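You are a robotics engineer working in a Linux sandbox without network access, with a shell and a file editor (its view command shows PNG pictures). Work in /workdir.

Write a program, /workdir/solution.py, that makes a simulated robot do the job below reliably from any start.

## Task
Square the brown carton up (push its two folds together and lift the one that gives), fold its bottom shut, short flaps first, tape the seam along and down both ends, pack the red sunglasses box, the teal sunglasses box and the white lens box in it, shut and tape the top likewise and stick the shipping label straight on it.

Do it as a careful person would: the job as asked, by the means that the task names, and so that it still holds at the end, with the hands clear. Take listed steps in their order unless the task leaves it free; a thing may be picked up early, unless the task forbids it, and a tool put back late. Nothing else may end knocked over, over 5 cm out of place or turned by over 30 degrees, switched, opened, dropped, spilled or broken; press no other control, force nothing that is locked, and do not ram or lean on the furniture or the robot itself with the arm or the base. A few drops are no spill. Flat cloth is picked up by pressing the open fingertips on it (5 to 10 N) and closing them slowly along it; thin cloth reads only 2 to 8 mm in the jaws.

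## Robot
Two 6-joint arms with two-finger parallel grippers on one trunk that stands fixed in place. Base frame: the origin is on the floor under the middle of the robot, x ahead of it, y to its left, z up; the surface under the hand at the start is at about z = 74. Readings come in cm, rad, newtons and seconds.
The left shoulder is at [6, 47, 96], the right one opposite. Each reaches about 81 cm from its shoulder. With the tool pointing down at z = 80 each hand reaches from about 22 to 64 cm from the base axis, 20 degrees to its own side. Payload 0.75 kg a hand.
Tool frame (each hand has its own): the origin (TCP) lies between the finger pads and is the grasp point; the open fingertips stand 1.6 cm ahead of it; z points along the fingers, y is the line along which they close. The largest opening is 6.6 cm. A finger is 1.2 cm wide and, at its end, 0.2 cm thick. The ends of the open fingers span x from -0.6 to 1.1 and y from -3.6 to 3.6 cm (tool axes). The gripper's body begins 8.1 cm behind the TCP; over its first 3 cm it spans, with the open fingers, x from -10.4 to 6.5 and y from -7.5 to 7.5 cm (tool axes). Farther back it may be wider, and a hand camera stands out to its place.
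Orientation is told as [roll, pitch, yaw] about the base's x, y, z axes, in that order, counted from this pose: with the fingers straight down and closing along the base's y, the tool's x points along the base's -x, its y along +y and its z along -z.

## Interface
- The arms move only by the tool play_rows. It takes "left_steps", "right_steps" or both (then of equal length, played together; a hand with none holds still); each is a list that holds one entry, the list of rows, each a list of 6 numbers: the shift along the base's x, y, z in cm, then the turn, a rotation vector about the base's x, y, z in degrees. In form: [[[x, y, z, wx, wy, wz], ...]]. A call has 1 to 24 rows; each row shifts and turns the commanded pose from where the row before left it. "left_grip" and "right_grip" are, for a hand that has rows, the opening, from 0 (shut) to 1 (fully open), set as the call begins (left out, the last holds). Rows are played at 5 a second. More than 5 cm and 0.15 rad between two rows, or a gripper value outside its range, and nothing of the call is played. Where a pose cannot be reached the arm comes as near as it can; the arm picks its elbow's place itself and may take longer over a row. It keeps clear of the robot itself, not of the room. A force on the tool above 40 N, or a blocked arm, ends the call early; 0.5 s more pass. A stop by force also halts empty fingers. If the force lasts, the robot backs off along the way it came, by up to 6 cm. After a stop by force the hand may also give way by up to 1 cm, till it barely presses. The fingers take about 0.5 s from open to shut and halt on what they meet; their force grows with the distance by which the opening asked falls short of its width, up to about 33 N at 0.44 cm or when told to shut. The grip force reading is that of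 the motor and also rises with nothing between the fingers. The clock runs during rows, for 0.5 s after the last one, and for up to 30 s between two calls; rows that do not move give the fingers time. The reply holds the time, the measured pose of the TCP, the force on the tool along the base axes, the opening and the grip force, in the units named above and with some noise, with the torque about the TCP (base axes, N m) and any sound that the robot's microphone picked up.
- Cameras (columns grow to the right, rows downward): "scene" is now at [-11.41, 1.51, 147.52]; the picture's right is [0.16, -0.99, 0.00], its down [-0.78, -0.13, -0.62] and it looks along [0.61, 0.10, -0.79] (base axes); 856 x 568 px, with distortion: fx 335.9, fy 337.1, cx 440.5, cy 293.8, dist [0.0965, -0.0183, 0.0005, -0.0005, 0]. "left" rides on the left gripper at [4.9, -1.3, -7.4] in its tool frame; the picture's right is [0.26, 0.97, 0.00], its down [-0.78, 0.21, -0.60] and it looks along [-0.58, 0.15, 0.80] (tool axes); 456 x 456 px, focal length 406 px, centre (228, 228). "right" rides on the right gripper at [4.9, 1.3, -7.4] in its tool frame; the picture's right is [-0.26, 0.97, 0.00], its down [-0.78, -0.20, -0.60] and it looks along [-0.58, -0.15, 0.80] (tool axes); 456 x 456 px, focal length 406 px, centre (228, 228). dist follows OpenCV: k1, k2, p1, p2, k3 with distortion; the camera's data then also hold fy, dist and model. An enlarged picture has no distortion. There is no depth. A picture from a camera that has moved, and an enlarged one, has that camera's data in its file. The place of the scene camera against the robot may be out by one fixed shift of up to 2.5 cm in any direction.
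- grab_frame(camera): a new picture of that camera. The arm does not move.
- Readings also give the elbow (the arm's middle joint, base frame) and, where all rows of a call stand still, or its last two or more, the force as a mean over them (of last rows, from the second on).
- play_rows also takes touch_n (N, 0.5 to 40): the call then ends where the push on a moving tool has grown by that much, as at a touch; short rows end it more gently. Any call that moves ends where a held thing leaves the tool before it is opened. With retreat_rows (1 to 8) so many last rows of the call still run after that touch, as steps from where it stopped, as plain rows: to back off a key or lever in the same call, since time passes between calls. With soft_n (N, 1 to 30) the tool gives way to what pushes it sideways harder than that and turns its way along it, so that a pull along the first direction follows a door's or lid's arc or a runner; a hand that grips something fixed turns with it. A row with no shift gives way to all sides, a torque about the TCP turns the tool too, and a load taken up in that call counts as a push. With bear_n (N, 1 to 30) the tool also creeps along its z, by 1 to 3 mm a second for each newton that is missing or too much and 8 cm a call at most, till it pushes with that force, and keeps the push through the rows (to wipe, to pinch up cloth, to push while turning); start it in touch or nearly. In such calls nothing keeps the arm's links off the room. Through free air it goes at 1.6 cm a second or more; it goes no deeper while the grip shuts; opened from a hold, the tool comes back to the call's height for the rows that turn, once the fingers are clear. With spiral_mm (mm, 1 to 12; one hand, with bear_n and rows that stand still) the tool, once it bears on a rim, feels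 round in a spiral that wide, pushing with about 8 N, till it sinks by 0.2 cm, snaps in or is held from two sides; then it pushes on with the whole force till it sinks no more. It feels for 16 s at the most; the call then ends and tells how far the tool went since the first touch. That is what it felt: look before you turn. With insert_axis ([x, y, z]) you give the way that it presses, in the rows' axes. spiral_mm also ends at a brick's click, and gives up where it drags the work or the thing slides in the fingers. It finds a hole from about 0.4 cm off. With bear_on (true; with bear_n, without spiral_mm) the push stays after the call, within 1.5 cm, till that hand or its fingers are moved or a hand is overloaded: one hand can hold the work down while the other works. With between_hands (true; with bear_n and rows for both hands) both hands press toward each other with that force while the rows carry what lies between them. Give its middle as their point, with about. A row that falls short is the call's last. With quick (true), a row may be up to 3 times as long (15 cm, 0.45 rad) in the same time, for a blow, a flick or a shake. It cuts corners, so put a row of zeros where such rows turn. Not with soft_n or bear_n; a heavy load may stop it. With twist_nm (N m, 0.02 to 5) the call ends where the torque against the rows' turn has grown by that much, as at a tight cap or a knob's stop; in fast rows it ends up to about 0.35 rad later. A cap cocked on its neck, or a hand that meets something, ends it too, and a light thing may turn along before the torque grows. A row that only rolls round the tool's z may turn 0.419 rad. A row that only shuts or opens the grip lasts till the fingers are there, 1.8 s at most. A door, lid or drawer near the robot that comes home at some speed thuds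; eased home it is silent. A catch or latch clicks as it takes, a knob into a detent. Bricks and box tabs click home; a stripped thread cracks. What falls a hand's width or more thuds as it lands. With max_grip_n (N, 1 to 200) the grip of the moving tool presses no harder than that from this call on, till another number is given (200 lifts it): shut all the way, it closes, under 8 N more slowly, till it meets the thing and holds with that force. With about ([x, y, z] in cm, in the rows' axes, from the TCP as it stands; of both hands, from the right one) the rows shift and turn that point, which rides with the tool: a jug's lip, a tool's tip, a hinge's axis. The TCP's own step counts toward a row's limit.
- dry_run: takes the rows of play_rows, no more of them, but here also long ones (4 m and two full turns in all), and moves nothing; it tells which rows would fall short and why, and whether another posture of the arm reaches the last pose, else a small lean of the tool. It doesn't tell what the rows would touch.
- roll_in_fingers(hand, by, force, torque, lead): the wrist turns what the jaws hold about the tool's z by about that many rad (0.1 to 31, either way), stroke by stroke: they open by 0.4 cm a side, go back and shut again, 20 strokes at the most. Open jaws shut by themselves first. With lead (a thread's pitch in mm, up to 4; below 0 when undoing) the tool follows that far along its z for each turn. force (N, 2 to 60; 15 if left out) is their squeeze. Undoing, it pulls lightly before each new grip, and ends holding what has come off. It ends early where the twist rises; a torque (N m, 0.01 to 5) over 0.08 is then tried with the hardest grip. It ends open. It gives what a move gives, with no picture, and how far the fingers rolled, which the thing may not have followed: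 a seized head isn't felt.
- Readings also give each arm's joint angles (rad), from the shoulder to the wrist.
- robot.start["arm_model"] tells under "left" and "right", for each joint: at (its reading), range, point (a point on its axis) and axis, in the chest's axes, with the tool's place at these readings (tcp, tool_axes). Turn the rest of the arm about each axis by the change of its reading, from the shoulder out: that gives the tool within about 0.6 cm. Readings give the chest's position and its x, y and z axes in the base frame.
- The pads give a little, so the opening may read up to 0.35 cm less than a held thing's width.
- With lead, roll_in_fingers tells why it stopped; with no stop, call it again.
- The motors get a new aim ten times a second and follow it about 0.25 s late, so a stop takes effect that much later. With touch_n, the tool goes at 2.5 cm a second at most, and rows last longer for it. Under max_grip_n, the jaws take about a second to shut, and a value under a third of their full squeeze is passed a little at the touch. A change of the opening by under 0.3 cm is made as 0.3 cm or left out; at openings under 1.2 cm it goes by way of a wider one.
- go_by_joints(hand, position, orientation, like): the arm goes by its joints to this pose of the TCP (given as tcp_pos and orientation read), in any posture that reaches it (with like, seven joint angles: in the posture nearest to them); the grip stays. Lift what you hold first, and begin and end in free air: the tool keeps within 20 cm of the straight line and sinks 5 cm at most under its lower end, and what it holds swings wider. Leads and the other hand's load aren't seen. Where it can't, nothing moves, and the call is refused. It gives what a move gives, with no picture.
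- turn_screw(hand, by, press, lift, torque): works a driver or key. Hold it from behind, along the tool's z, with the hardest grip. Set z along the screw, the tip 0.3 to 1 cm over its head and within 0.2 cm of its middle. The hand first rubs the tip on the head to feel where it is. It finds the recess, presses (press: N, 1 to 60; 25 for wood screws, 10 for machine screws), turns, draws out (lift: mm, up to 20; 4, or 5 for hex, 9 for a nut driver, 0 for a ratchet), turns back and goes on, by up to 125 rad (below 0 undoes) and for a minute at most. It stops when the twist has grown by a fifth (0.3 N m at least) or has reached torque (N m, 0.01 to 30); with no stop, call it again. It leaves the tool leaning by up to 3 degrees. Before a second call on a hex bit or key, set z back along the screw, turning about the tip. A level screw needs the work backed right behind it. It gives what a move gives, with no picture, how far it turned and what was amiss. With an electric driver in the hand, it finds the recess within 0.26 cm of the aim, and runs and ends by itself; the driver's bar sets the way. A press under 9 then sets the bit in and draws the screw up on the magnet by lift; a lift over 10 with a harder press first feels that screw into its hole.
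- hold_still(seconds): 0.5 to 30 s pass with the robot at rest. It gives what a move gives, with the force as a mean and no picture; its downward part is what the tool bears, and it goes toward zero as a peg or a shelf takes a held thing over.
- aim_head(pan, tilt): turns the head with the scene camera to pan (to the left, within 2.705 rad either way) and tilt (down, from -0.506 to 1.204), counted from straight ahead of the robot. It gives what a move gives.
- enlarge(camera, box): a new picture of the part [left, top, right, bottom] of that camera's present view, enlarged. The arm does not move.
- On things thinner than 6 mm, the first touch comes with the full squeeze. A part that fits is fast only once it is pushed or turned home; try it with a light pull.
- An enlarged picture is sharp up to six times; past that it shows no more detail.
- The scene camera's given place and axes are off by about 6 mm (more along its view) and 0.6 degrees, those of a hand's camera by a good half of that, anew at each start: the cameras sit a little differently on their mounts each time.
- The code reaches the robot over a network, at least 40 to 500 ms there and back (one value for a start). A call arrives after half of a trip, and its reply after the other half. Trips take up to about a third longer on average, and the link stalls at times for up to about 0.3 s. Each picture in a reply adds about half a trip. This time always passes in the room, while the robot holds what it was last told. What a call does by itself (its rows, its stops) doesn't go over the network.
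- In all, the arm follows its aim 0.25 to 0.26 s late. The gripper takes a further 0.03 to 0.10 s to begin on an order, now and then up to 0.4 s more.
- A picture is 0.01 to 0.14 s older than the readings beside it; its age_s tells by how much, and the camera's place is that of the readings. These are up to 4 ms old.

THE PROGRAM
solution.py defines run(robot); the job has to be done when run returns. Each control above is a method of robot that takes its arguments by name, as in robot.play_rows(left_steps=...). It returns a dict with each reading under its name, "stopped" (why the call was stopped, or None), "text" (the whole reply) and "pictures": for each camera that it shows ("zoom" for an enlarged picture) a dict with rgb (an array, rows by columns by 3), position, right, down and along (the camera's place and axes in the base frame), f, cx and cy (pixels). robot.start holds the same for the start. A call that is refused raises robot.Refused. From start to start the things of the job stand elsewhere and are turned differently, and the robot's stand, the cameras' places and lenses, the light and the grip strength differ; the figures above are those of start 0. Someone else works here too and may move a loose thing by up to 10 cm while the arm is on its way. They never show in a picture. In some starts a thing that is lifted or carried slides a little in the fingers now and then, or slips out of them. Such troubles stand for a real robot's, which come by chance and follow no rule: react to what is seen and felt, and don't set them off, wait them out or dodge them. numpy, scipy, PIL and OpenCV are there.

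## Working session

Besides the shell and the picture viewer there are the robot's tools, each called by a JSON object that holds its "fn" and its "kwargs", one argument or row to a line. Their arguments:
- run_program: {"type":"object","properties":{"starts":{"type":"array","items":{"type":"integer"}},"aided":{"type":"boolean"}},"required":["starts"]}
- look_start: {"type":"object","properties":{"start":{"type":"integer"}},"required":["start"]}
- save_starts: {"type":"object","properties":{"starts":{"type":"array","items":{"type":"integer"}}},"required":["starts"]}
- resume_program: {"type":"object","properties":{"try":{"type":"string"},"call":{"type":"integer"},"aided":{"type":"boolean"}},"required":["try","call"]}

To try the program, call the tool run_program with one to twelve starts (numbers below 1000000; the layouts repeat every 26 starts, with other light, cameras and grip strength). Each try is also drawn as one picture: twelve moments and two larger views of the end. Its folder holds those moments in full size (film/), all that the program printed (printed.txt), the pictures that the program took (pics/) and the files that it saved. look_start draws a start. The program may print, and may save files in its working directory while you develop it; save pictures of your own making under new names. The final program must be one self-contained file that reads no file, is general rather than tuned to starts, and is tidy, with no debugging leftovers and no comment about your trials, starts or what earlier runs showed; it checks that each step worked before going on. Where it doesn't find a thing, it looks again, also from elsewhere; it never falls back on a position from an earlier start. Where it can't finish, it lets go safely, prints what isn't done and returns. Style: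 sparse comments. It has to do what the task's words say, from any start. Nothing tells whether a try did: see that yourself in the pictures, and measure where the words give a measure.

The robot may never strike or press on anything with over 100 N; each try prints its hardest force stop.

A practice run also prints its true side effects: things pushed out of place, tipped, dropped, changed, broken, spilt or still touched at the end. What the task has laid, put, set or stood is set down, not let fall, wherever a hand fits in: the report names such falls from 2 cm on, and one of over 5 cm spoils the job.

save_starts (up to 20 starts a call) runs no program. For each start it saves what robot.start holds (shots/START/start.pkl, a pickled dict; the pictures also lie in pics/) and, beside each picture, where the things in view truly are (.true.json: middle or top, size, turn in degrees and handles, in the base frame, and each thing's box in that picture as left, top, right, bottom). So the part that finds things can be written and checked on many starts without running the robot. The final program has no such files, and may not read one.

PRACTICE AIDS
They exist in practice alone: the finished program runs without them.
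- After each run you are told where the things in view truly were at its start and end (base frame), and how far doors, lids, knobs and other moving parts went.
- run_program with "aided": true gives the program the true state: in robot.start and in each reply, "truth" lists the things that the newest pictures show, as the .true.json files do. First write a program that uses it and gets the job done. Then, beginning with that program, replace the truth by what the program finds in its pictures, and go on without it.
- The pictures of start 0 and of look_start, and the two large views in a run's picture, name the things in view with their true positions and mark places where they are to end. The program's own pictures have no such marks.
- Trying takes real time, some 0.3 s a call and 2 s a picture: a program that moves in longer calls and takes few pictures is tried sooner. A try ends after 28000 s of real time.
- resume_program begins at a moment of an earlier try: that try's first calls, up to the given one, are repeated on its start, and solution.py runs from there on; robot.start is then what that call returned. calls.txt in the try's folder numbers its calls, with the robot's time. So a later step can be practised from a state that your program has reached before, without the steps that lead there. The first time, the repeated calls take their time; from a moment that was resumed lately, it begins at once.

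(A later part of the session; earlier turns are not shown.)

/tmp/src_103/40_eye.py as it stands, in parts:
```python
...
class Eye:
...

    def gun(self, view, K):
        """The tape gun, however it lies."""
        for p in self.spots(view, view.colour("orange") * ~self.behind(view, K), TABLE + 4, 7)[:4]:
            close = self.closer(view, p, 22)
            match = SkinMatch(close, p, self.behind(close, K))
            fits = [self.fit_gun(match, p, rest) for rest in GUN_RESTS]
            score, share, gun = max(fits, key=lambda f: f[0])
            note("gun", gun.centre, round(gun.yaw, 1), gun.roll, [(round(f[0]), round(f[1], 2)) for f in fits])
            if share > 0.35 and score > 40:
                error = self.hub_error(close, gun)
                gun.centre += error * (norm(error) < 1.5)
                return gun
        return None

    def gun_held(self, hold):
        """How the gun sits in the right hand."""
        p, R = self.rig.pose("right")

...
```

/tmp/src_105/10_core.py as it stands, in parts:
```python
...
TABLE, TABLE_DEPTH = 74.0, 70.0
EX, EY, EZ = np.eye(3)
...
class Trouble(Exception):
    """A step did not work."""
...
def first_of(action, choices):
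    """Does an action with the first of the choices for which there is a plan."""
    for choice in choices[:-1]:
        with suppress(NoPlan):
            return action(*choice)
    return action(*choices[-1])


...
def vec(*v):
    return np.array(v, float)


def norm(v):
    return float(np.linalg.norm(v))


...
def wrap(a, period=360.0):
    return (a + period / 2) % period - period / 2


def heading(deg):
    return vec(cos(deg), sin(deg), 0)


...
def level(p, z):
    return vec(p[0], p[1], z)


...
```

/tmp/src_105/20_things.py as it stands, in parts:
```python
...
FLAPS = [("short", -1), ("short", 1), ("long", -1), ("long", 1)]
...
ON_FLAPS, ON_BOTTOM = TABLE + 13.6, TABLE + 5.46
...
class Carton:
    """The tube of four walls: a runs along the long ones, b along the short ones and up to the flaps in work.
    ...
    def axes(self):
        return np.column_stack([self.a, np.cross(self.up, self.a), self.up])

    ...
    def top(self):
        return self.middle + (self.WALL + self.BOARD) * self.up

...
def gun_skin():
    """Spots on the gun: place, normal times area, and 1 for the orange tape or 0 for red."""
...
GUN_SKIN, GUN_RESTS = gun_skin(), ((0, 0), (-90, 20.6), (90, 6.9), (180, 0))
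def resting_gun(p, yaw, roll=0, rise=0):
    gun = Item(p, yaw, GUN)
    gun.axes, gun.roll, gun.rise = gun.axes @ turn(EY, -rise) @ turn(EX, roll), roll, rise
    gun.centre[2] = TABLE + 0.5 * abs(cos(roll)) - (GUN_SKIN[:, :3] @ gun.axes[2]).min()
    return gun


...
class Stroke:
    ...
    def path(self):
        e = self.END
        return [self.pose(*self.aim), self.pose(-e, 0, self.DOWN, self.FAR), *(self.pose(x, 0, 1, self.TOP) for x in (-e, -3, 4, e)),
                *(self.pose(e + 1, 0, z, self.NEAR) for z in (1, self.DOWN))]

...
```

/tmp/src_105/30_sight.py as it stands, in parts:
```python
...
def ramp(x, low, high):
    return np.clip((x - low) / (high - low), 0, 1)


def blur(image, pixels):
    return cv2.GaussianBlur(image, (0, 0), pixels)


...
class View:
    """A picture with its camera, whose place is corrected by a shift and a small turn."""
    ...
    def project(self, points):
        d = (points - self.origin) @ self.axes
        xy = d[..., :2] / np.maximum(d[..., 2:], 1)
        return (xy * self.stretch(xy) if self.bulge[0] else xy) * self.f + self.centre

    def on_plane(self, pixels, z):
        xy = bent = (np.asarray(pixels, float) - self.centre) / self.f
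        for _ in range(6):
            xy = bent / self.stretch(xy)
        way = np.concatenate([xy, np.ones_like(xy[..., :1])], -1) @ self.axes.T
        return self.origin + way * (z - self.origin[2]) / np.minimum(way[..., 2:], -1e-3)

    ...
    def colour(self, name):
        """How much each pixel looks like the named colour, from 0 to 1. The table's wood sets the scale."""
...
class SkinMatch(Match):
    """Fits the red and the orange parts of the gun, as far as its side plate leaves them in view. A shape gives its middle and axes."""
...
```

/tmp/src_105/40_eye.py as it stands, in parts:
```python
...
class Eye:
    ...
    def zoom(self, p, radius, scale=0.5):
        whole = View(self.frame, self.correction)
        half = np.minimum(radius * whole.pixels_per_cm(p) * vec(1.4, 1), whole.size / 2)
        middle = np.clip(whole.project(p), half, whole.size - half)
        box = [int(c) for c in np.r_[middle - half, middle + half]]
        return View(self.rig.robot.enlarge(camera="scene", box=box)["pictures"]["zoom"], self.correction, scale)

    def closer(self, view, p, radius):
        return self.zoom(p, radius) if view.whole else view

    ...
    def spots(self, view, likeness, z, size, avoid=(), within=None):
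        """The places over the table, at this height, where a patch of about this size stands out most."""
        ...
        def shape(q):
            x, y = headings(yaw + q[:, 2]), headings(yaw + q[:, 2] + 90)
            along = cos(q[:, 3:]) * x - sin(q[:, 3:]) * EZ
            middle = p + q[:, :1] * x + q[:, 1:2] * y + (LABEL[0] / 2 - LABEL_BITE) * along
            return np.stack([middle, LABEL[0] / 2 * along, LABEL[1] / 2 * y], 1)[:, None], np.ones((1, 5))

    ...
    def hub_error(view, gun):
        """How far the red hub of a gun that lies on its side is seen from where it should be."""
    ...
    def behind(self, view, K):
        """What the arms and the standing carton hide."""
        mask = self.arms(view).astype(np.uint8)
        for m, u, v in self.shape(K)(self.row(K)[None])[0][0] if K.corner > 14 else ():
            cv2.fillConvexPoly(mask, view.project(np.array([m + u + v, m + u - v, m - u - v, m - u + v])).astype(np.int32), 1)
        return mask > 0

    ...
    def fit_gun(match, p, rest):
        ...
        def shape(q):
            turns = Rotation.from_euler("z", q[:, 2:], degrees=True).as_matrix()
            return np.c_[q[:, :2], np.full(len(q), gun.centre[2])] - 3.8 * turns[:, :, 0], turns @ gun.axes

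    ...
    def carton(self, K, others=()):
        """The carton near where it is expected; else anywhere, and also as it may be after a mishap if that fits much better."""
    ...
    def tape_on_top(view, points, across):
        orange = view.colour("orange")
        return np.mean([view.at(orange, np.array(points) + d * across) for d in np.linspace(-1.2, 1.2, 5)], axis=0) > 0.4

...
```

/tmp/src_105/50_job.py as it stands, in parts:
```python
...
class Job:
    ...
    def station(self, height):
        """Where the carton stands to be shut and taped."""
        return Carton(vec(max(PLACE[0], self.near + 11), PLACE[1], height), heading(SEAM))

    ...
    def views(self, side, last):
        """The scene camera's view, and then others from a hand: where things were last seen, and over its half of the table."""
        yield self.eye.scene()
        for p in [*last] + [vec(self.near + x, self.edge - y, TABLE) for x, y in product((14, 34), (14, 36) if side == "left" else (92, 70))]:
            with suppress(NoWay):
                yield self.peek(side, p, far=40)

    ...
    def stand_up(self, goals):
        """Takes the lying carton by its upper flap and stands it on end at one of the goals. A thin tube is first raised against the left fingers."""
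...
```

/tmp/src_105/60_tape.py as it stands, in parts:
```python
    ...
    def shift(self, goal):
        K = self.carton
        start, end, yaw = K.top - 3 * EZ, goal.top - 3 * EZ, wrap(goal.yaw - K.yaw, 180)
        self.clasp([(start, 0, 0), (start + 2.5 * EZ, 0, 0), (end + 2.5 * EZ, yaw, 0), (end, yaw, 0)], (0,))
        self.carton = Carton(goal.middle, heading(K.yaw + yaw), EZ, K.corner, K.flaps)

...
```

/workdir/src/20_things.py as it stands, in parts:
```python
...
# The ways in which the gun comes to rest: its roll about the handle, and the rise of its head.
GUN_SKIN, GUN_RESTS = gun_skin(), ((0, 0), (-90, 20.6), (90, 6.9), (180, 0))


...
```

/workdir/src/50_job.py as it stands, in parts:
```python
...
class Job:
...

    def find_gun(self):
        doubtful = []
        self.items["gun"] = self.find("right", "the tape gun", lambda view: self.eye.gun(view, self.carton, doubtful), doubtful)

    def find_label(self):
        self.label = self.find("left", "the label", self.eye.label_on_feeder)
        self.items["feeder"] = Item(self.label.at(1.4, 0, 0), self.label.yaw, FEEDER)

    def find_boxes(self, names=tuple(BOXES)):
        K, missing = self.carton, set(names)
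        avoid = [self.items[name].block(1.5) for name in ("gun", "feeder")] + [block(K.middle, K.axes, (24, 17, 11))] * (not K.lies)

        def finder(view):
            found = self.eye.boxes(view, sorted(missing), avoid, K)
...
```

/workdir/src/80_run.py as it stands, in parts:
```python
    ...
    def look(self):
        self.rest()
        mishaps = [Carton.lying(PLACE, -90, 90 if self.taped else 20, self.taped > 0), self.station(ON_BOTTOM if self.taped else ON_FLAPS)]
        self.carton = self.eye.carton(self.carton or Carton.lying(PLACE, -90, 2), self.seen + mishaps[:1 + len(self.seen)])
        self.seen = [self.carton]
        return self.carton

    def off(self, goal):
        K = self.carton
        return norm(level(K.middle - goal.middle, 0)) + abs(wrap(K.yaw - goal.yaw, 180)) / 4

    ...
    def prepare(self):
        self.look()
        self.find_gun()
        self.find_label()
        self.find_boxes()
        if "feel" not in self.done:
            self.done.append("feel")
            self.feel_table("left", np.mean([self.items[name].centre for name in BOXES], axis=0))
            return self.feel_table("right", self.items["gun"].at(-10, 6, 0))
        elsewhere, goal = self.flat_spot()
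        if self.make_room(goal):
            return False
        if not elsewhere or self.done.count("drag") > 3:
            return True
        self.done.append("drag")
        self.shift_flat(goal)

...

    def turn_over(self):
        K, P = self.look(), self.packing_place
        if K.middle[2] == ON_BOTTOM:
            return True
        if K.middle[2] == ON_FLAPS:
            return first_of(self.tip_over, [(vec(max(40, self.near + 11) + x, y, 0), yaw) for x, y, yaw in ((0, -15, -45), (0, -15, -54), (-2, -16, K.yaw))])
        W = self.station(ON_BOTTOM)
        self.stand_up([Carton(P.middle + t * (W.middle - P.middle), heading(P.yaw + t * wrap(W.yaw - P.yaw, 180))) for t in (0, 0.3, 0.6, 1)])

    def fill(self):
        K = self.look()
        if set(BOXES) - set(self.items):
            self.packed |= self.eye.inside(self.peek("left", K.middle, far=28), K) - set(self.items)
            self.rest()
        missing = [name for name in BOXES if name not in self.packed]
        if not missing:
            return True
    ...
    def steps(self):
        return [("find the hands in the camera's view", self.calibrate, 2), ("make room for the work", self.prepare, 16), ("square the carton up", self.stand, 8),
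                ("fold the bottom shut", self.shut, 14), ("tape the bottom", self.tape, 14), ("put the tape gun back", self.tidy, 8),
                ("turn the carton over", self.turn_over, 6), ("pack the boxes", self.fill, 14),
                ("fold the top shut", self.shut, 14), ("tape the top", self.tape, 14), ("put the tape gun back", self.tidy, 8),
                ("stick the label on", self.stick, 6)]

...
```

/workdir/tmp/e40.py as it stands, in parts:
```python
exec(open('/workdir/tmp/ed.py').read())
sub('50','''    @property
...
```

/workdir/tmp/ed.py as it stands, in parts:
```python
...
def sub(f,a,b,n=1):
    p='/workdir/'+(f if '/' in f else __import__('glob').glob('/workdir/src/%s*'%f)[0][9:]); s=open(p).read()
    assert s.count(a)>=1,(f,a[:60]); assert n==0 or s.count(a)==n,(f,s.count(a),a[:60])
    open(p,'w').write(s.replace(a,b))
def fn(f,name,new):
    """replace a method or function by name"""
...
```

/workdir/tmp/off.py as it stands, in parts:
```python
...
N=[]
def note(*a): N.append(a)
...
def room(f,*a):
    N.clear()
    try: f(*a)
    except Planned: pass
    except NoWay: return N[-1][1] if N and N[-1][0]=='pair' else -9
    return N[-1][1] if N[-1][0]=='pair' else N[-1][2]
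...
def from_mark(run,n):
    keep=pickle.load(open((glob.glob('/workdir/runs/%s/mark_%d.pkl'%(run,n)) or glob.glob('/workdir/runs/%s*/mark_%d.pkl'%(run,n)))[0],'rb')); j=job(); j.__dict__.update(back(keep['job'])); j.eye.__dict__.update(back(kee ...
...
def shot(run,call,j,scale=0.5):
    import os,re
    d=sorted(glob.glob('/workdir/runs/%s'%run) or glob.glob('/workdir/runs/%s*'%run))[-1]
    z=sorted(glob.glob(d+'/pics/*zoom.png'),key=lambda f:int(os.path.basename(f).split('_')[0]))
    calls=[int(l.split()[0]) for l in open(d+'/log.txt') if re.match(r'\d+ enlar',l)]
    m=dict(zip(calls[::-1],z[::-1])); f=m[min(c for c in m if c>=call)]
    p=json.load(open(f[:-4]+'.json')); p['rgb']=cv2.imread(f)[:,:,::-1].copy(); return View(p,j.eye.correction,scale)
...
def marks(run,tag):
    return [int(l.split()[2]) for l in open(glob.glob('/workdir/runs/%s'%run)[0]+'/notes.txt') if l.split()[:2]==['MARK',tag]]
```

View /workdir/tmp/m.png

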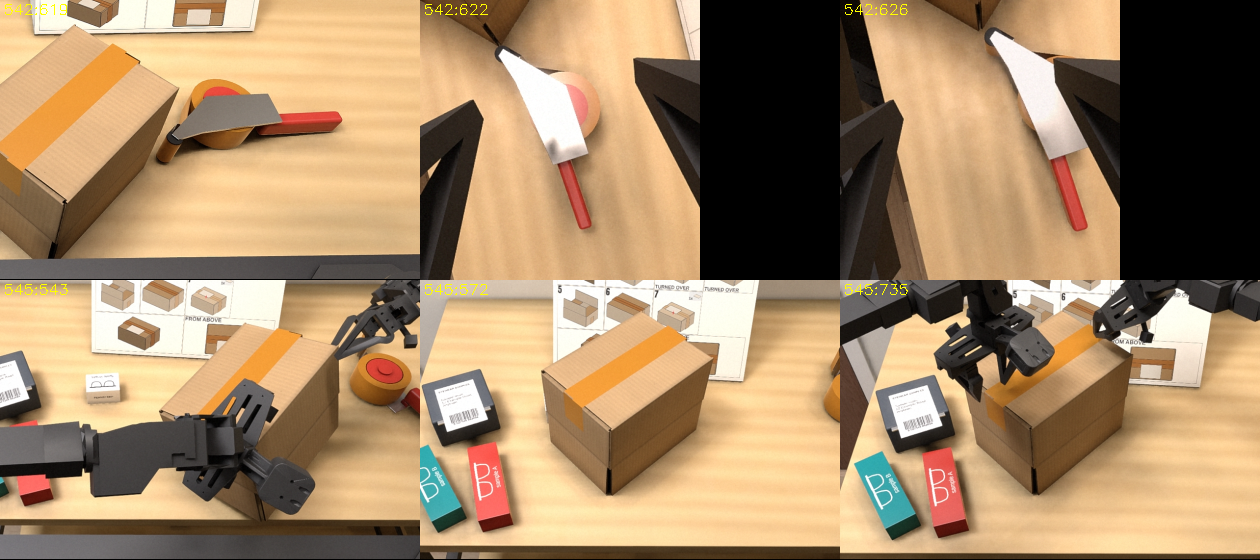

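```bash
cd /workdir && grep -E "^(52[5-9]|53[0-9]|54[0-8]) " runs/105_start45/log.txt | cut -c1-200; sed -n '/^class SkinMatch/,/^class \|^def /p' src/30_sight.py; sed -n '/def behind/,/def /p;/def fit_gun/,/def gun(/p' src/40_eye.py; sed -n '/^class View/,/^class Match/p' src/30_sight.py | sed -n '/def colour/,/def [a-z]*(self, [^n]/p' | head -40
```

```text
525 enlar {'camera': 'scene'} 
526 play_ {'left_grip': 1.0} L d[ 0.  0. -0.] tip[ 27.7  50.9 106.2] F[ 0. -0.  0.] g6.6 
527 play_  L d[ -2.2 -54.2 -10.7] tip[26.8 -2.7 95.7] F[-0.  3.  1.] g6.6 
528 play_  L d[-6.9 -4.4 -1.5] tip[19.9 -7.3 94. ] F[-0.  3.  1.] g6.6 
529 play_  R d[ 15.3  21.9 -12.4] tip[ 41.5 -29.5  94.2] F[-4. -0.  2.] g6.6 
530 enlar {'camera': 'scene'} 
531 play_  L d[ 2.4 -1.9 -4. ] tip[21.9 -9.3 90.1] F[-1.  5.  0.] g6.6 R d[-2.4  1.9 -4. ] tip[ 39.7 -27.7  90.7] F[ 1. -0.  1.] g6.6 
532 play_  L d[ 0.2 -0.3  1.2] tip[22.2 -9.8 91.1] F[1. 5. 1.] g6.6 
533 play_  R d[0.3 0.1 0.5] tip[ 39.5 -27.5  90.6] F[-3.  1.  0.] g6.6 
534 play_  L d[ 1.2 -1.   0. ] tip[ 23.4 -10.8  91.3] F[0. 6. 0.] g6.6 R d[-1.2  1.   0. ] tip[ 38.5 -26.5  90.1] F[ 2. -1. -1.] g6.6 
535 play_  L d[ 0.4 -0.3  0. ] tip[ 23.7 -11.1  91.3] F[-0.  6.  0.] g6.6 R d[-0.4  0.3  0. ] tip[ 38.2 -26.2  90. ] F[ 3.  0. -3.] g6.6 
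536 play_  L d[ 0.4 -0.3  0. ] tip[ 24.  -11.5  91.3] F[-1.  4.  0.] g6.6 R d[-0.4  0.3  0. ] tip[ 37.9 -25.9  90. ] F[ 4. -1. -0.] g6.6 
537 play_  L d[ 0.4 -0.3  0. ] tip[ 24.  -11.9  91.2] F[-6. 12.  2.] g6.6 R d[-0.4  0.3  0. ] tip[ 38.  -25.9  90.1] F[ 8. -5. -2.] g6.6 
538 play_  L d[ 0.4 -0.3  0. ] tip[ 23.8 -12.2  91.2] F[-9. 15.  3.] g6.6 R d[-0.4  0.3  0. ] tip[ 38.  -25.8  90.1] F[12. -8. -4.] g6.6 
539 play_  L d[0.2 0.3 4.6] tip[ 23.6 -12.3  93.1] F[-8. -1. -0.] g6.6 R d[0.4 0.2 4.4] tip[ 38.2 -25.9  94. ] F[ 8. -6. -3.] g6.6 
540 play_  L d[-0.1 -3.   3.8] tip[ 22.8 -15.8  96.7] F[-9.  7. -1.] g6.6 R d[-0.5 -3.6  3.6] tip[ 37.5 -29.4  97.5] F[ 8. -7. -2.] g6.6 
541 play_  L d[ 0.3 -2.7  0.6] tip[ 22.5 -19.   96.7] F[-10.   4.   0.] g6.6 R d[-0.4 -3.5  0.5] tip[ 36.9 -32.9  97.9] F[ 8. -7. -3.] g6.6 
542 play_  L d[ 3.6  3.8 -1.1] tip[ 26.6 -15.2  96.6] F[-7. -0.  2.] g6.6 R d[ 3.6  3.7 -1.2] tip[ 40.4 -29.8  97.6] F[ 5. -9.  1.] g6.6 
543 enlar {'camera': 'scene'} 
544 play_  L d[ 4.1  4.3 -0.9] tip[ 31.3 -10.8  95.3] F[-7.  1. -1.] g6.6 R d[ 4.1  4.3 -1. ] tip[ 44.6 -25.9  96.5] F[ 2. -9.  0.] g6.6 
545 play_  L d[ 4.   4.2 -2.6] tip[35.8 -6.2 93.1] F[-4.  3. -1.] g6.6 R d[ 4.   4.2 -2.7] tip[ 48.7 -21.8  93.6] F[ 2. -8.  1.] g6.6 
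546 play_  L d[ 3.   3.2 -3.5] tip[38.9 -3.2 91. ] F[-5.  0.  3.] g6.6 R d[ 2.9  3.1 -3.6] tip[ 51.6 -18.9  90. ] F[ 2. -8.  1.] g6.6 
547 play_  L d[-3.3  3.1 -0.1] tip[36.5  0.2 90.5] F[ 1. -4. -1.] g6.6 R d[ 3.3 -3.1  0. ] tip[ 53.9 -20.1  90. ] F[-6. -1. -1.] g6.6 
548 play_  L d[-2.5  1.9  7. ] tip[33.8  1.9 97.2] F[-0.  0. -1.] g6.6 R d[ 2.4 -1.9  7.1] tip[ 56.7 -22.   97. ] F[-7. -0.  0.] g6.6 
class SkinMatch(Match):
    """Fits the red and the orange parts of the gun, as far as its side plate leaves them in view. A shape gives its middle and axes."""
    PLATE_Z, PLATE_EDGES = -2.8, np.array([(-1, 0, 4.0), (0, 1, 2.0), (0.66, 0.75, 5.6), (-0.12, -0.99, 4.3)])

    def __init__(self, view, near, hidden):
        colours = np.dstack([(2 * view.colour(name) - 1) * ~hidden for name in ("red", "orange")])
        self.view, self.open = view, ~hidden
        self.levels = [blur(colours, reach * view.pixels_per_cm(near)) for reach in (0.9, 0.55, 0.35)]

    def score(self, shape, q, level):
        middles, axes = shape(q)
        points, normals = (GUN_SKIN[:, i:i + 3] @ axes.transpose(0, 2, 1) for i in (0, 3))
        rays = self.view.origin - middles
        rows, columns, seen = self.view.index(points + middles[:, None])
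        way = np.einsum("ni,nij->nj", rays, axes)[:, None]
        crossing = GUN_SKIN[:, :2] + (self.PLATE_Z - GUN_SKIN[:, 2:3]) / np.minimum(way[..., 2:], -1e-3) * way[..., :2]
        seen &= (crossing @ self.PLATE_EDGES[:, :2].T > self.PLATE_EDGES[:, 2]).any(2) & self.open[rows, columns]
        areas = np.maximum((normals * rays[:, None]).sum(2), 0) / np.linalg.norm(rays, axis=1)[:, None] * seen
        found = (self.levels[level][rows, columns, GUN_SKIN[:, 6].astype(int)] * areas).sum(1)
        return found, found / (areas.sum(1) + 10)
    def behind(self, view, K):
        """What the arms and the standing carton hide."""
        mask = self.arms(view).astype(np.uint8)
        for m, u, v in self.shape(K)(self.row(K)[None])[0][0] if K.corner > 14 else ():
            cv2.fillConvexPoly(mask, view.project(np.array([m + u + v, m + u - v, m - u - v, m - u + v])).astype(np.int32), 1)
        return mask > 0

    @staticmethod
    def fit_gun(match, p, rest):
    def fit_gun(match, p, rest):
        gun = resting_gun(p, 0, *rest)

        def shape(q):
            turns = Rotation.from_euler("z", q[:, 2:], degrees=True).as_matrix()
            return np.c_[q[:, :2], np.full(len(q), gun.centre[2])] - 3.8 * turns[:, :, 0], turns @ gun.axes

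        q, score, share = match.search(shape, (p[0], p[1], 0), (2, 2, 110), 1200)
        return score, share, resting_gun(shape(q[None])[0][0], wrap(q[2]), *rest)

    def gun(self, view, K, doubtful):
    def colour(self, name):
        """How much each pixel looks like the named colour, from 0 to 1. The table's wood sets the scale."""
        r, g, b = np.log(blur(self.rgb, 0.7) + 4).transpose(2, 0, 1)
        x, y = r - g, g - b
        wooden = ramp(x, -0.05, 0.03) * ramp(x, 0.55, 0.45) * ramp(y, 0.12, 0.2) * ramp(y, 0.75, 0.6)
        light = g - percentile(g, wooden > 0.9, 80)
        table = (wooden > 0.9) & (r < np.log(252)) & (light > -0.4)
        if name == "brown":
            hue = blur(x / np.maximum(x + y, 0.1), 1.5)
            card = wooden * np.maximum(ramp(hue - percentile(hue, table, 25), 0.005, 0.04), ramp(light, -0.3, -0.9))
            return np.maximum(card, 0.7 * self.colour("orange"))
        if name == "white":
            return ramp(x + y - percentile(x + y, table, 60), -0.33, -0.42) * ramp(x, -0.25, -0.12) * ramp(light, -0.3, -0.05)
        if name == "pale":
            return ramp((x + y) / max(0.2, percentile(x + y, table, 60)), 0.55, 0.35) * ramp(light, -0.1, 0.1)
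        return {"red": ramp(x - np.maximum(y, 0), 0.25, 0.45), "teal": ramp(x, -0.1, -0.3) * ramp(y, -0.3, -0.2),
                "orange": ramp(y, 0.62, 0.85) * ramp(x - y, 0.1, -0.1),
                "black": ramp(light, -0.5, -0.9) * ramp(np.abs(x) + np.abs(y), 0.75, 0.55)}[name]

    def edges(self, length):
```

```bash
cd /workdir && for d in runs/10[1235]_start*; do awk -v d=$(basename $d) '/MARK/{on=($2=="turn_over"); if(on) k++} on&&/pair/&&k==1{p=$0} on&&/LOOK/{l=l" "$3} END{if(k) print d, l, p}' $d/notes.txt | sed 's/  */ /g' | cut -c1-110; done; cat > tmp/g8.py <<'EOF'
exec(open('/workdir/tmp/off.py').read())
run='105_start42'; j=from_mark(run,614); v=shot(run,619,j); K=j.carton
p=vec(45.5,-41.7,78)
hid=j.eye.behind(v,K)
im=np.hstack([v.rgb.astype(np.uint8), (np.dstack([v.colour('red'),v.colour('orange'),hid*1.0])*255).astype(np.uint8)])
g=resting_gun(vec(45.52,-45.52,0),94.4,180); pts=v.project(g.centre+GUN_SKIN[:,:3]@g.axes.T)
for q,t in zip(pts,GUN_SKIN[:,6]): cv2.circle(im,(int(q[0]),int(q[1])),1,(0,255,0) if t else (0,0,255),-1)
cv2.imwrite('/workdir/tmp/m.png',im[:,:,::-1]); print(im.shape)
for h in (hid,hid*False):
    m=SkinMatch(v,p,h); print([(round(f[0]),round(f[1],2),f[2].centre,round(f[2].yaw)) for f in [Eye.fit_gun(m,p,r) for r in GUN_RESTS]])
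EOF
python3 tmp/g8.py
```

```text
101_start0 z88 lies z79 pair 1.51 [(-45, 30, 1), (-60, 30, 1)]
101_start12 z88 lies z79 pair 1.42 [(-45, 45, 1), (-60, 30, 1)]
101_start2 z88 z88 lies z79 pair 1.04 [(-45, 75, -1), (-60, 30, 1)]
101_start4 z88 lies z79 pair 1.34 [(-45, 45, 1), (-60, 30, 1)]
101_start7 z88 lies z79 pair 0.1 [(-30, 30, 1), (-60, 30, 1)]
101_start8 z88 z88 z88 z88 z88 pair -1.04 [(-30, 45, 1), (-60, 30, 1)]
101_start9 z88 lies z79 pair 0.44 [(-30, 30, 1), (-60, 30, 1)]
102_start11 z88 lies z79 pair 0.92 [(-45, 75, -1), (-60, 30, 1)]
102_start12 z88 lies z79 pair 0.83 [(-45, 75, -1), (-60, 30, 1)]
102_start28 z88 lies z79 pair 0.55 [(-30, 75, -1), (-60, 30, 1)]
102_start30 z88 lies z79 pair 1.07 [(-45, 75, -1), (-60, 30, 1)]
102_start33 z88 lies z79 pair 0.98 [(-30, 60, -1), (-60, 30, 1)]
102_start5 z88 lies z79 pair 1.08 [(-30, 60, -1), (-60, 30, 1)]
102_start6 z88 lies z79 pair 1.98 [(-45, 30, 1), (-60, 30, 1)]
102_start9 z88 lies z79 pair 1.06 [(-45, 75, -1), (-60, 30, 1)]
103_start13 z88 lies z79 pair 1.7 [(-30, 30, 1), (-60, 30, 1)]
103_start14 z88 lies z79 pair 1.88 [(-45, 30, 1), (-60, 30, 1)]
103_start15 z88 z88 lies z79 pair 1.76 [(-30, 30, 1), (-60, 30, 1)]
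103_start16 z88 lies z79 pair 1.02 [(-30, 60, -1), (-60, 30, 1)]
103_start17 z88 lies z79 pair 0.45 [(-30, 75, -1), (-60, 30, 1)]
103_start18 z88 lies z79 pair 1.68 [(-30, 30, 1), (-60, 30, 1)]
103_start19 z88 z88 lies z79 pair 0.92 [(-45, 75, -1), (-60, 30, 1)]
103_start20 z88 lies z79 pair 2.0 [(-45, 30, 1), (-60, 30, 1)]
103_start22 z88 z88 lies z79 pair 1.61 [(-45, 45, 1), (-60, 30, 1)]
103_start23 z88 z88 lies z79 pair 1.69 [(-30, 30, 1), (-60, 30, 1)]
103_start24 z88 z88 lies z79 pair 1.61 [(-45, 45, 1), (-60, 30, 1)]
105_start25 z88 z88 lies z79 pair 0.99 [(-30, 60, -1), (-60, 30, 1)]
105_start26 z88 lies z79 pair 2.0 [(-45, 30, 1), (-60, 30, 1)]
105_start27 z88 z88 lies z79 pair 1.65 [(-30, 30, 1), (-60, 30, 1)]
105_start29 z88 lies z79 pair 0.93 [(-45, 75, -1), (-60, 30, 1)]
105_start34 z88 lies z79 pair 0.53 [(-15, 60, -1), (-60, 30, 1)]
105_start36 z88 z88 lies z79 pair 1.0 [(-45, 75, -1), (-60, 30, 1)]
105_start41 z88 lies z79 pair 1.61 [(-30, 30, 1), (-60, 30, 1)]
105_start45 z88 z79 pair 1.74 [(-45, 45, 1), (-60, 30, 1)]
105_start47 z88 lies z79 pair 1.1 [(-45, 75, -1), (-60, 30, 1)]
105_start49 z88 lies z79 pair 1.45 [(-30, 30, 1), (-60, 30, 1)]
105_start54 z88 z88 lies z79 pair 0.93 [(-45, 75, -1), (-60, 30, 1)]
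(284, 856, 3)
[(-40, -0.34, array([ 47.1, -37.9,  76.9]), -123), (-21, -0.32, array([ 46.4, -36.1,  78.9]), -125), (-41, -0.35, array([ 47. , -45.2,  78.6]), 84), (15, 0.15, array([ 45.5, -45.5,  76.9]), 94)]
[(-52, -0.32, array([ 46. , -45.6,  76.9]), 75), (-44, -0.49, array([ 48.6, -40.7,  78.9]), 146), (-39, -0.33, array([ 42.4, -46.5,  78.6]), 108), (16, 0.16, array([ 45.6, -45.4,  76.9]), 97)]
```

View /workdir/tmp/m.png

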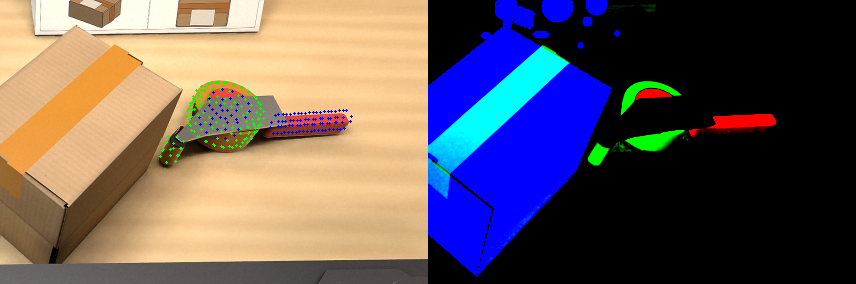

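```bash
cd /workdir && cat > tmp/g9.py <<'EOF'
exec(open('/workdir/tmp/off.py').read())
import re
run='105_start42'; j=from_mark(run,614); v=shot(run,619,j)
r,g,b=np.log(blur(v.rgb,0.7)+4).transpose(2,0,1)
for row in range(112,138,3): print(row,(r-g)[row,310].round(2),(g-b)[row,310].round(2),v.rgb[row,310].round())
old=View.colour
def mk(lo,hi):
    def colour(self,name):
        if name!='red': return old(self,name)
        r,g,b=np.log(blur(self.rgb,0.7)+4).transpose(2,0,1)
        return ramp(r-g-np.maximum(g-b,0),lo,hi)
    return colour
def test(run,m,c=None):
    j=from_mark(run,m); lines=open('/workdir/runs/%s/log.txt'%run).read().splitlines()
    c=c or next(int(l.split()[0]) for l in lines if re.match(r"\d+ grab_ \{'camera': 'scene",l) and int(l.split()[0])>m)
    v=shot(run,c,j); p=v.on_plane(v.size/2,TABLE+4)
    for lo,hi in ((0.25,0.45),(0.05,0.25),(-0.05,0.15)):
        View.colour=mk(lo,hi); match=SkinMatch(v,p,j.eye.behind(v,j.carton) if j.carton else np.zeros(v.rgb.shape[:2],bool))
        fits=[Eye.fit_gun(match,p,r) for r in GUN_RESTS]; g=max(fits,key=lambda f:f[0])[2]
        print(run,m,c,lo,g.centre,round(g.yaw),g.roll,[(round(f[0]),round(f[1],2)) for f in fits])
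test(run,614,619); test('103_start15',997); test('104_start10',0,217); test('103_start13',marks('103_start13','tidy')[0])
EOF
python3 tmp/g9.py
```

```text
112 0.21 0.33 [242. 195. 140.]
115 0.79 0.28 [209.  76.  54.]
118 1.09 0.19 [228.  73.  59.]
121 1.05 0.17 [225.  73.  59.]
124 1.11 0.24 [200.  62.  48.]
127 0.91 0.49 [143.  57.  33.]
130 0.83 0.54 [134.  56.  30.]
133 0.76 0.54 [127.  56.  30.]
136 0.31 0.45 [40. 28. 13.]
105_start42 614 619 0.25 [ 45.6 -45.4  76.9] 95 180 [(0, -0.02), (0, 0.0), (0, 0.0), (15, 0.15)]
105_start42 614 619 0.05 [ 45.4 -45.3  76.9] 94 180 [(0, -0.02), (0, 0.02), (-20, -0.17), (34, 0.34)]
105_start42 614 619 -0.05 [ 45.3 -45.3  76.9] 94 180 [(2, 0.12), (0, 0.01), (-16, -0.13), (39, 0.38)]
103_start15 997 1005 0.25 [ 41.  -45.   76.9] 158 180 [(2, 0.02), (7, 0.08), (-17, -0.18), (51, 0.49)]
103_start15 997 1005 0.05 [ 41.  -44.8  76.9] 160 180 [(4, 0.03), (12, 0.14), (-10, -0.11), (59, 0.55)]
103_start15 997 1005 -0.05 [ 41.  -44.9  76.9] 160 180 [(15, 0.11), (15, 0.17), (8, 0.07), (62, 0.59)]
104_start10 0 217 0.25 [ 46.  -70.9  78.9] 156 -90 [(-39, -0.28), (27, 0.29), (-16, -0.16), (-7, -0.08)]
104_start10 0 217 0.05 [ 45.8 -70.7  78.9] 156 -90 [(-35, -0.25), (36, 0.38), (-16, -0.16), (-6, -0.07)]
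104_start10 0 217 -0.05 [ 45.9 -70.8  78.9] 156 -90 [(-34, -0.23), (40, 0.42), (-16, -0.16), (-6, -0.07)]
103_start13 546 550 0.25 [ 40.5 -66.9  76.9] -4 0 [(100, 0.64), (15, 0.17), (11, 0.09), (49, 0.41)]
103_start13 546 550 0.05 [ 40.7 -67.   76.9] -5 0 [(103, 0.66), (15, 0.18), (13, 0.1), (54, 0.46)]
103_start13 546 550 -0.05 [ 40.6 -67.   76.9] -5 0 [(105, 0.67), (16, 0.18), (16, 0.12), (56, 0.48)]
```

```bash
cd /workdir && sed -n '/def tape_on_top/,/def tape_on_wall/p' src/40_eye.py; sed -n '/^class Carton/,/def hinge/p' src/20_things.py; sed -n '/^class Stroke/,/def pose/p' src/20_things.py
```

```text
    def tape_on_top(view, points, across):
        orange = view.colour("orange")
        return np.mean([view.at(orange, np.array(points) + d * across) for d in np.linspace(-1.2, 1.2, 5)], axis=0) > 0.4

    @staticmethod
    def tape_on_wall(view, points, across):
class Carton:
    """The tube of four walls: a runs along the long ones, b along the short ones and up to the flaps in work.

    It is based when the other end is taped shut."""
    LONG, WIDE, WALL, FLAP, BOARD = 12.0, 8.5, 5.1, 8.5, 0.36

    def __init__(self, middle, a, up=EZ, corner=90.0, flaps=None, based=False):
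        self.middle, self.a, self.up, self.corner, self.lies = middle, a, up, corner, up[2] < 0.5
        self.based = based if self.lies else middle[2] == ON_BOTTOM
        self.b, self.yaw = turn(up, corner) @ a, azimuth(a)
        self.flaps = flaps or dict.fromkeys(FLAPS, 0.0)

    @classmethod
    def lying(cls, foot, yaw, corner, based=False):
        """On a long wall, whose middle is at foot, with open flaps toward the robot."""
        a = heading(yaw)
        return cls(level(foot, TABLE + cls.BOARD) + cls.WIDE * (cos(corner) * a + sin(corner) * EZ), a, heading(yaw - 90), corner, None, based)

    @property
    def foot(self):
        return level(self.middle - self.WIDE * self.b, TABLE)

    @property
    def sealed(self):
        return all(angle == 90 for angle in self.flaps.values())

    @property
    def axes(self):
        return np.column_stack([self.a, np.cross(self.up, self.a), self.up])

    @property
    def top(self):
        return self.middle + (self.WALL + self.BOARD) * self.up

    def hinge(self, kind, k):
class Stroke:
    """Leads the gun's roller along a seam by sight: x runs along the seam from its middle, y across it and z up.

    The rise is the gun's angle to the table. On the top it stands right over its roller; at the ends it gives in the jaws like a spring."""
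    END = Carton.LONG + Carton.BOARD + ROLLER_RADIUS
    FAR, TOP, NEAR, DOWN = 100, 80, 30, -5.8

    def __init__(self, eye, carton):
        self.eye, self.rig = eye, eye.rig
        self.hold, self.aim = GUN_HOLD, vec(-self.END - 3, 0, 5, self.FAR)
        self.lay_on(carton)

    def lay_on(self, carton):
        way = carton.a * np.sign(carton.a @ heading(SEAM))
        self.origin, self.axes = carton.top, np.column_stack([way, np.cross(EZ, way), EZ])

    def place(self, x, y, z):
        return self.origin + self.axes @ (x, y, z)

    def pose(self, x, y, z, rise, pry=0.0):
```

```bash
cd /workdir && python3 - <<'EOF'
exec(open('/workdir/tmp/ed.py').read())
sub('30','''        return {"red": ramp(x - np.maximum(y, 0), 0.25, 0.45), "teal"''','''        if name == "reddish":
            return ramp(x - np.maximum(y, 0), 0, 0.2) * ramp(x, 0.4, 0.6)
        return {"red": ramp(x - np.maximum(y, 0), 0.25, 0.45), "teal"''')
sub('30','for name in ("red", "orange")])','for name in ("reddish", "orange")])')
fn('40','gun','''
    def gun(self, view, K):
        """The best fit of the tape gun, however it lies, after its score."""
        best = 0, None
        for p in self.spots(view, view.colour("orange") * ~self.behind(view, K), TABLE + 4, 7)[:4]:
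            close = self.closer(view, p, 22)
            match = SkinMatch(close, p, self.behind(close, K))
            fits = [self.fit_gun(match, p, rest) for rest in GUN_RESTS]
            score, share, gun = max(fits, key=lambda f: f[0])
            note("gun", gun.centre, round(gun.yaw, 1), gun.roll, [(round(f[0]), round(f[1], 2)) for f in fits])
            error = self.hub_error(close, gun)
            gun.centre += error * (norm(error) < 1.5)
            best = max(best, (min(score, 110 * share), gun), key=lambda f: f[0])
            if best[0] > GUN_SURE:
                break
        return best
''')
fn('50','find_gun','''
    def find_gun(self):
        """Takes the first clear sight of the gun, or else the best of the doubtful ones."""
        best, last = (GUN_SURE / 2, None), []
        for view in self.views("right", last):
            best = max(best, self.eye.gun(view, self.carton), key=lambda f: f[0])
            last[:] = [best[1].centre] if best[1] else []
            if best[0] > GUN_SURE:
                break
        if best[1] is None:
            raise Trouble("the tape gun isn't to be seen")
        self.items["gun"] = best[1]
''')
sub('20','''GUN_SKIN, GUN_RESTS = gun_skin(), ((0, 0), (-90, 20.6), (90, 6.9), (180, 0))
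''','''GUN_RESTS = (0, 0), (-90, 20.6), (90, 6.9), (180, 0)
GUN_SKIN, GUN_SURE = gun_skin(), 36
''')
sub('40','''    @staticmethod
    def tape_on_wall(''','''    def taped_over(self, K):
        """Whether a strip of tape runs along this carton's top."""
        view, across = self.zoom(K.top, 20), K.axes[:, 1]
        strips = [self.tape_on_top(view, [K.top + x * K.a + y * across for x in range(-11, 12, 2)], across).sum() for y in (0, -5, 5)]
        note("strips", strips)
        return strips[0] > 6 + max(strips[1:])

    @staticmethod
    def tape_on_wall(''')
EOF
cat > tmp/t2.py <<'EOF'
exec(open('/workdir/tmp/off.py').read())
import os
out=[]
for d in sorted(glob.glob('/workdir/runs/10[35]_start*')):
    run=os.path.basename(d); tm,fm=marks(run,'turn_over'),marks(run,'fill')
    if not fm: continue
    for tag,m in (('taped',tm[0]),('open',fm[0])):
        j=from_mark(run,m); K=j.carton; v=shot(run,m+1,j); j.eye.zoom=lambda *a:v; N.clear()
        r=j.eye.taped_over(Carton(level(K.middle,ON_FLAPS),K.a)); out.append('%s %s %s'%(run[4:],tag,N[-1][1]))
print('; '.join(o for o in out if 'taped' in o)); print('; '.join(o for o in out if 'open' in o))
EOF
python3 tmp/t2.py; sed -n '/def hub_error/,/def behind/p' src/40_eye.py
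```

```text
start13 taped [12, 0, 0]; start14 taped [12, 0, 0]; start15 taped [12, 0, 0]; start16 taped [12, 0, 0]; start17 taped [12, 0, 0]; start18 taped [12, 0, 0]; start19 taped [12, 0, 0]; start20 taped [12, 0, 0]; start22 taped [12, 0, 0]; start23 taped [12, 0, 0]; start24 taped [12, 0, 0]; start25 taped [12, 0, 0]; start26 taped [12, 0, 0]; start27 taped [12, 0, 0]; start29 taped [12, 0, 0]; start34 taped [12, 0, 0]; start36 taped [12, 0, 0]; start41 taped [12, 0, 0]; start45 taped [12, 0, 0]; start47 taped [12, 0, 0]; start49 taped [12, 0, 0]; start54 taped [12, 0, 0]
start13 open [0, 0, 0]; start14 open [1, 0, 0]; start15 open [0, 0, 0]; start16 open [0, 0, 0]; start17 open [0, 0, 0]; start18 open [0, 0, 0]; start19 open [0, 0, 0]; start20 open [0, 0, 0]; start22 open [0, 0, 0]; start23 open [0, 0, 0]; start24 open [0, 0, 0]; start25 open [0, 0, 0]; start26 open [0, 0, 0]; start27 open [0, 0, 0]; start29 open [0, 0, 0]; start34 open [0, 0, 0]; start36 open [0, 0, 0]; start41 open [0, 0, 0]; start45 open [12, 0, 0]; start47 open [0, 0, 0]; start49 open [0, 0, 0]; start54 open [0, 0, 0]
    def hub_error(view, gun):
        """How far the red hub of a gun that lies on its side is seen from where it should be."""
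        hub = gun.at(*GUN_PARTS[1][0])
        least, errors = 8 * view.pixels_per_cm(hub) ** 2, []
        red = blobs(opened(view.colour("red") > 0.5, 3), least)
        for ring in blobs(view.colour("orange") > 0.5, least) if not gun.roll else ():
            hull = cv2.convexHull(ring.astype(np.int32))
            errors += [level(view.on_plane(filled(p), TABLE + GUN[2]) - hub, 0) for p in red if cv2.pointPolygonTest(hull, tuple(filled(p)), False) > 0]
        return min(errors, key=norm, default=np.zeros(3))

    def behind(self, view, K):
```

```bash
cd /workdir && python3 - <<'EOF'
exec(open('/workdir/tmp/ed.py').read())
fn('40','taped_over','''
    def taped_over(self, K):
        return self.tape_on_top(self.zoom(K.top, 20), [K.top + x * K.a for x in range(-11, 12, 2)], K.axes[:, 1]).sum() > 6
''')
fn('80','turn_over','''
    def turn_over(self):
        """Upside down the carton has the same outline as upright: the tape tells them apart."""
        K, P, W = self.look(), self.packing_place, self.station(ON_BOTTOM)
        if K.lies:
            return self.stand_up([Carton(P.middle + t * (W.middle - P.middle), heading(P.yaw + t * wrap(W.yaw - P.yaw, 180))) for t in (0, 0.3, 0.6, 1)])
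        inverted = Carton(level(K.middle, ON_FLAPS), K.a, EZ, K.corner, dict.fromkeys(FLAPS, 90.0))
        self.carton = inverted if self.eye.taped_over(inverted) else K if K.based else Carton(level(K.middle, ON_BOTTOM), K.a)
        self.seen = [self.carton]
        if self.carton.based:
            return True
        try:
            first_of(self.tip_over, [(vec(max(40, self.near + 11) + x, y, 0), yaw) for x, y, yaw in ((0, -15, -45), (0, -15, -54), (-2, -16, K.yaw))])
        except NoPlan:
            self.shift(self.station(ON_FLAPS))
''')
sub('80','self.turn_over, 6)','self.turn_over, 10)')
EOF
sed -n '/^def first_of/,/^def /p' src/10_core.py; cat > tmp/t3.py <<'EOF'
exec(open('/workdir/tmp/off.py').read())
j=from_mark('105_start45',552); K=j.carton
for x,y,yaw in ((47.8,-5.3,135),(47.8,-5.3,-45),(44,-10,-60),(50,-12,-40)):
    j.carton=Carton(vec(x,y,ON_FLAPS),heading(yaw),flaps=dict.fromkeys(FLAPS,90.))
    print(x,y,yaw,[room(j.tip_over,vec(40,-15,0),w) for w in (-45,-54)],room(j.shift,j.station(ON_FLAPS)))
EOF
python3 tmp/t3.py; python3 tmp/pp.py 5 256 $(for s in 25 26 27 29 34 36 41 47 49 54; do echo -n "105.$s:9999 "; done); for s in 25 26 27 29 34 36 41 47 49 54; do echo "$s: $(grep -E '^ +(tape|in hand)' runs/105_start$s/notes.txt | sed 's/  */ /g;s/\[1 1 1 1 1 1 1 1 1 1 1 1\]/T/;s/\[0 0 0 0 0 0 0 0 0 0 0 0\] \[0 0 0\] \[0 0 0\]/-/;s/ tape //;s/1 1 1/3/g' | cut -c1-52| tr '\n' '|')"; done
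```

```text
def first_of(action, choices):
    """Does an action with the first of the choices for which there is a plan."""
    for choice in choices[:-1]:
        with suppress(NoPlan):
            return action(*choice)
    return action(*choices[-1])


# ---------------------------------------------------------------- geometry

def vec(*v):
47.8 -5.3 135 [1.56, 1.43] 2.0
47.8 -5.3 -45 [1.56, 1.43] 2.0
44 -10 -60 [1.11, 1.53] 2.0
50 -12 -40 [1.56, 1.43] 0.18
25: -|T [3] [0 0 0]|T [3] [0 0 0]|T [3] [0 0 1]|T [3] [3]|-|T [3] [0 0 1]|T [0 1 1] [0 0 1]|T [3] [3]| in hand [-0.24 0.36 1.94 7.39] 15.677876627372006 0|
26: -|T [3] [3]|-|T [3] [3]| in hand [0.09 0.56 0.78 8.26] 15.469374686956003 0.|
27: -|T [3] [1 1 0]|T [3] [3]|-|T [3] [3]| in hand [-0.3 -0. 0.11 7.26] 14.5539356126026 0.880|
29: -|T [3] [3]|-|T [3] [3]| in hand [-0.42 0.03 -1.91 7.75] 13.956000134962583 |
34: -|-|T [3] [1 1 0]|T [0 1 1] [1 1 0]|T [3] [3]|-|T [3] [3]| in hand [-0.08 0.18 -1.95 7.47] 13.132948117392775 |
36: -|-|T [3] [3]|-|T [3] [3]| in hand [-0.02 0.27 3.2 7.34] 13.887252212021444 0.|
41: -|T [3] [1 1 0]|T [3] [1 1 0]|-|T [3] [3]| in hand [-0.61 0.25 0.46 7.34] 14.244778051360251 0|
47: -|-|T [3] [3]|-|-|-|-|-|-|-|T [3] [3]| in hand [-1.23 -0.78 -0.56 7.87] 19.20631785674429 |
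49: -|T [3] [1 1 0]|T [3] [3]|-|T [3] [3]| in hand [-0.21 -0.41 3.52 7.5 ] 15.223765804008243 |
54: -|T [3] [3]|-|T [3] [3]| in hand [-0.65 -0. 1.09 8.4 ] 13.57666364265609 0.8|
```

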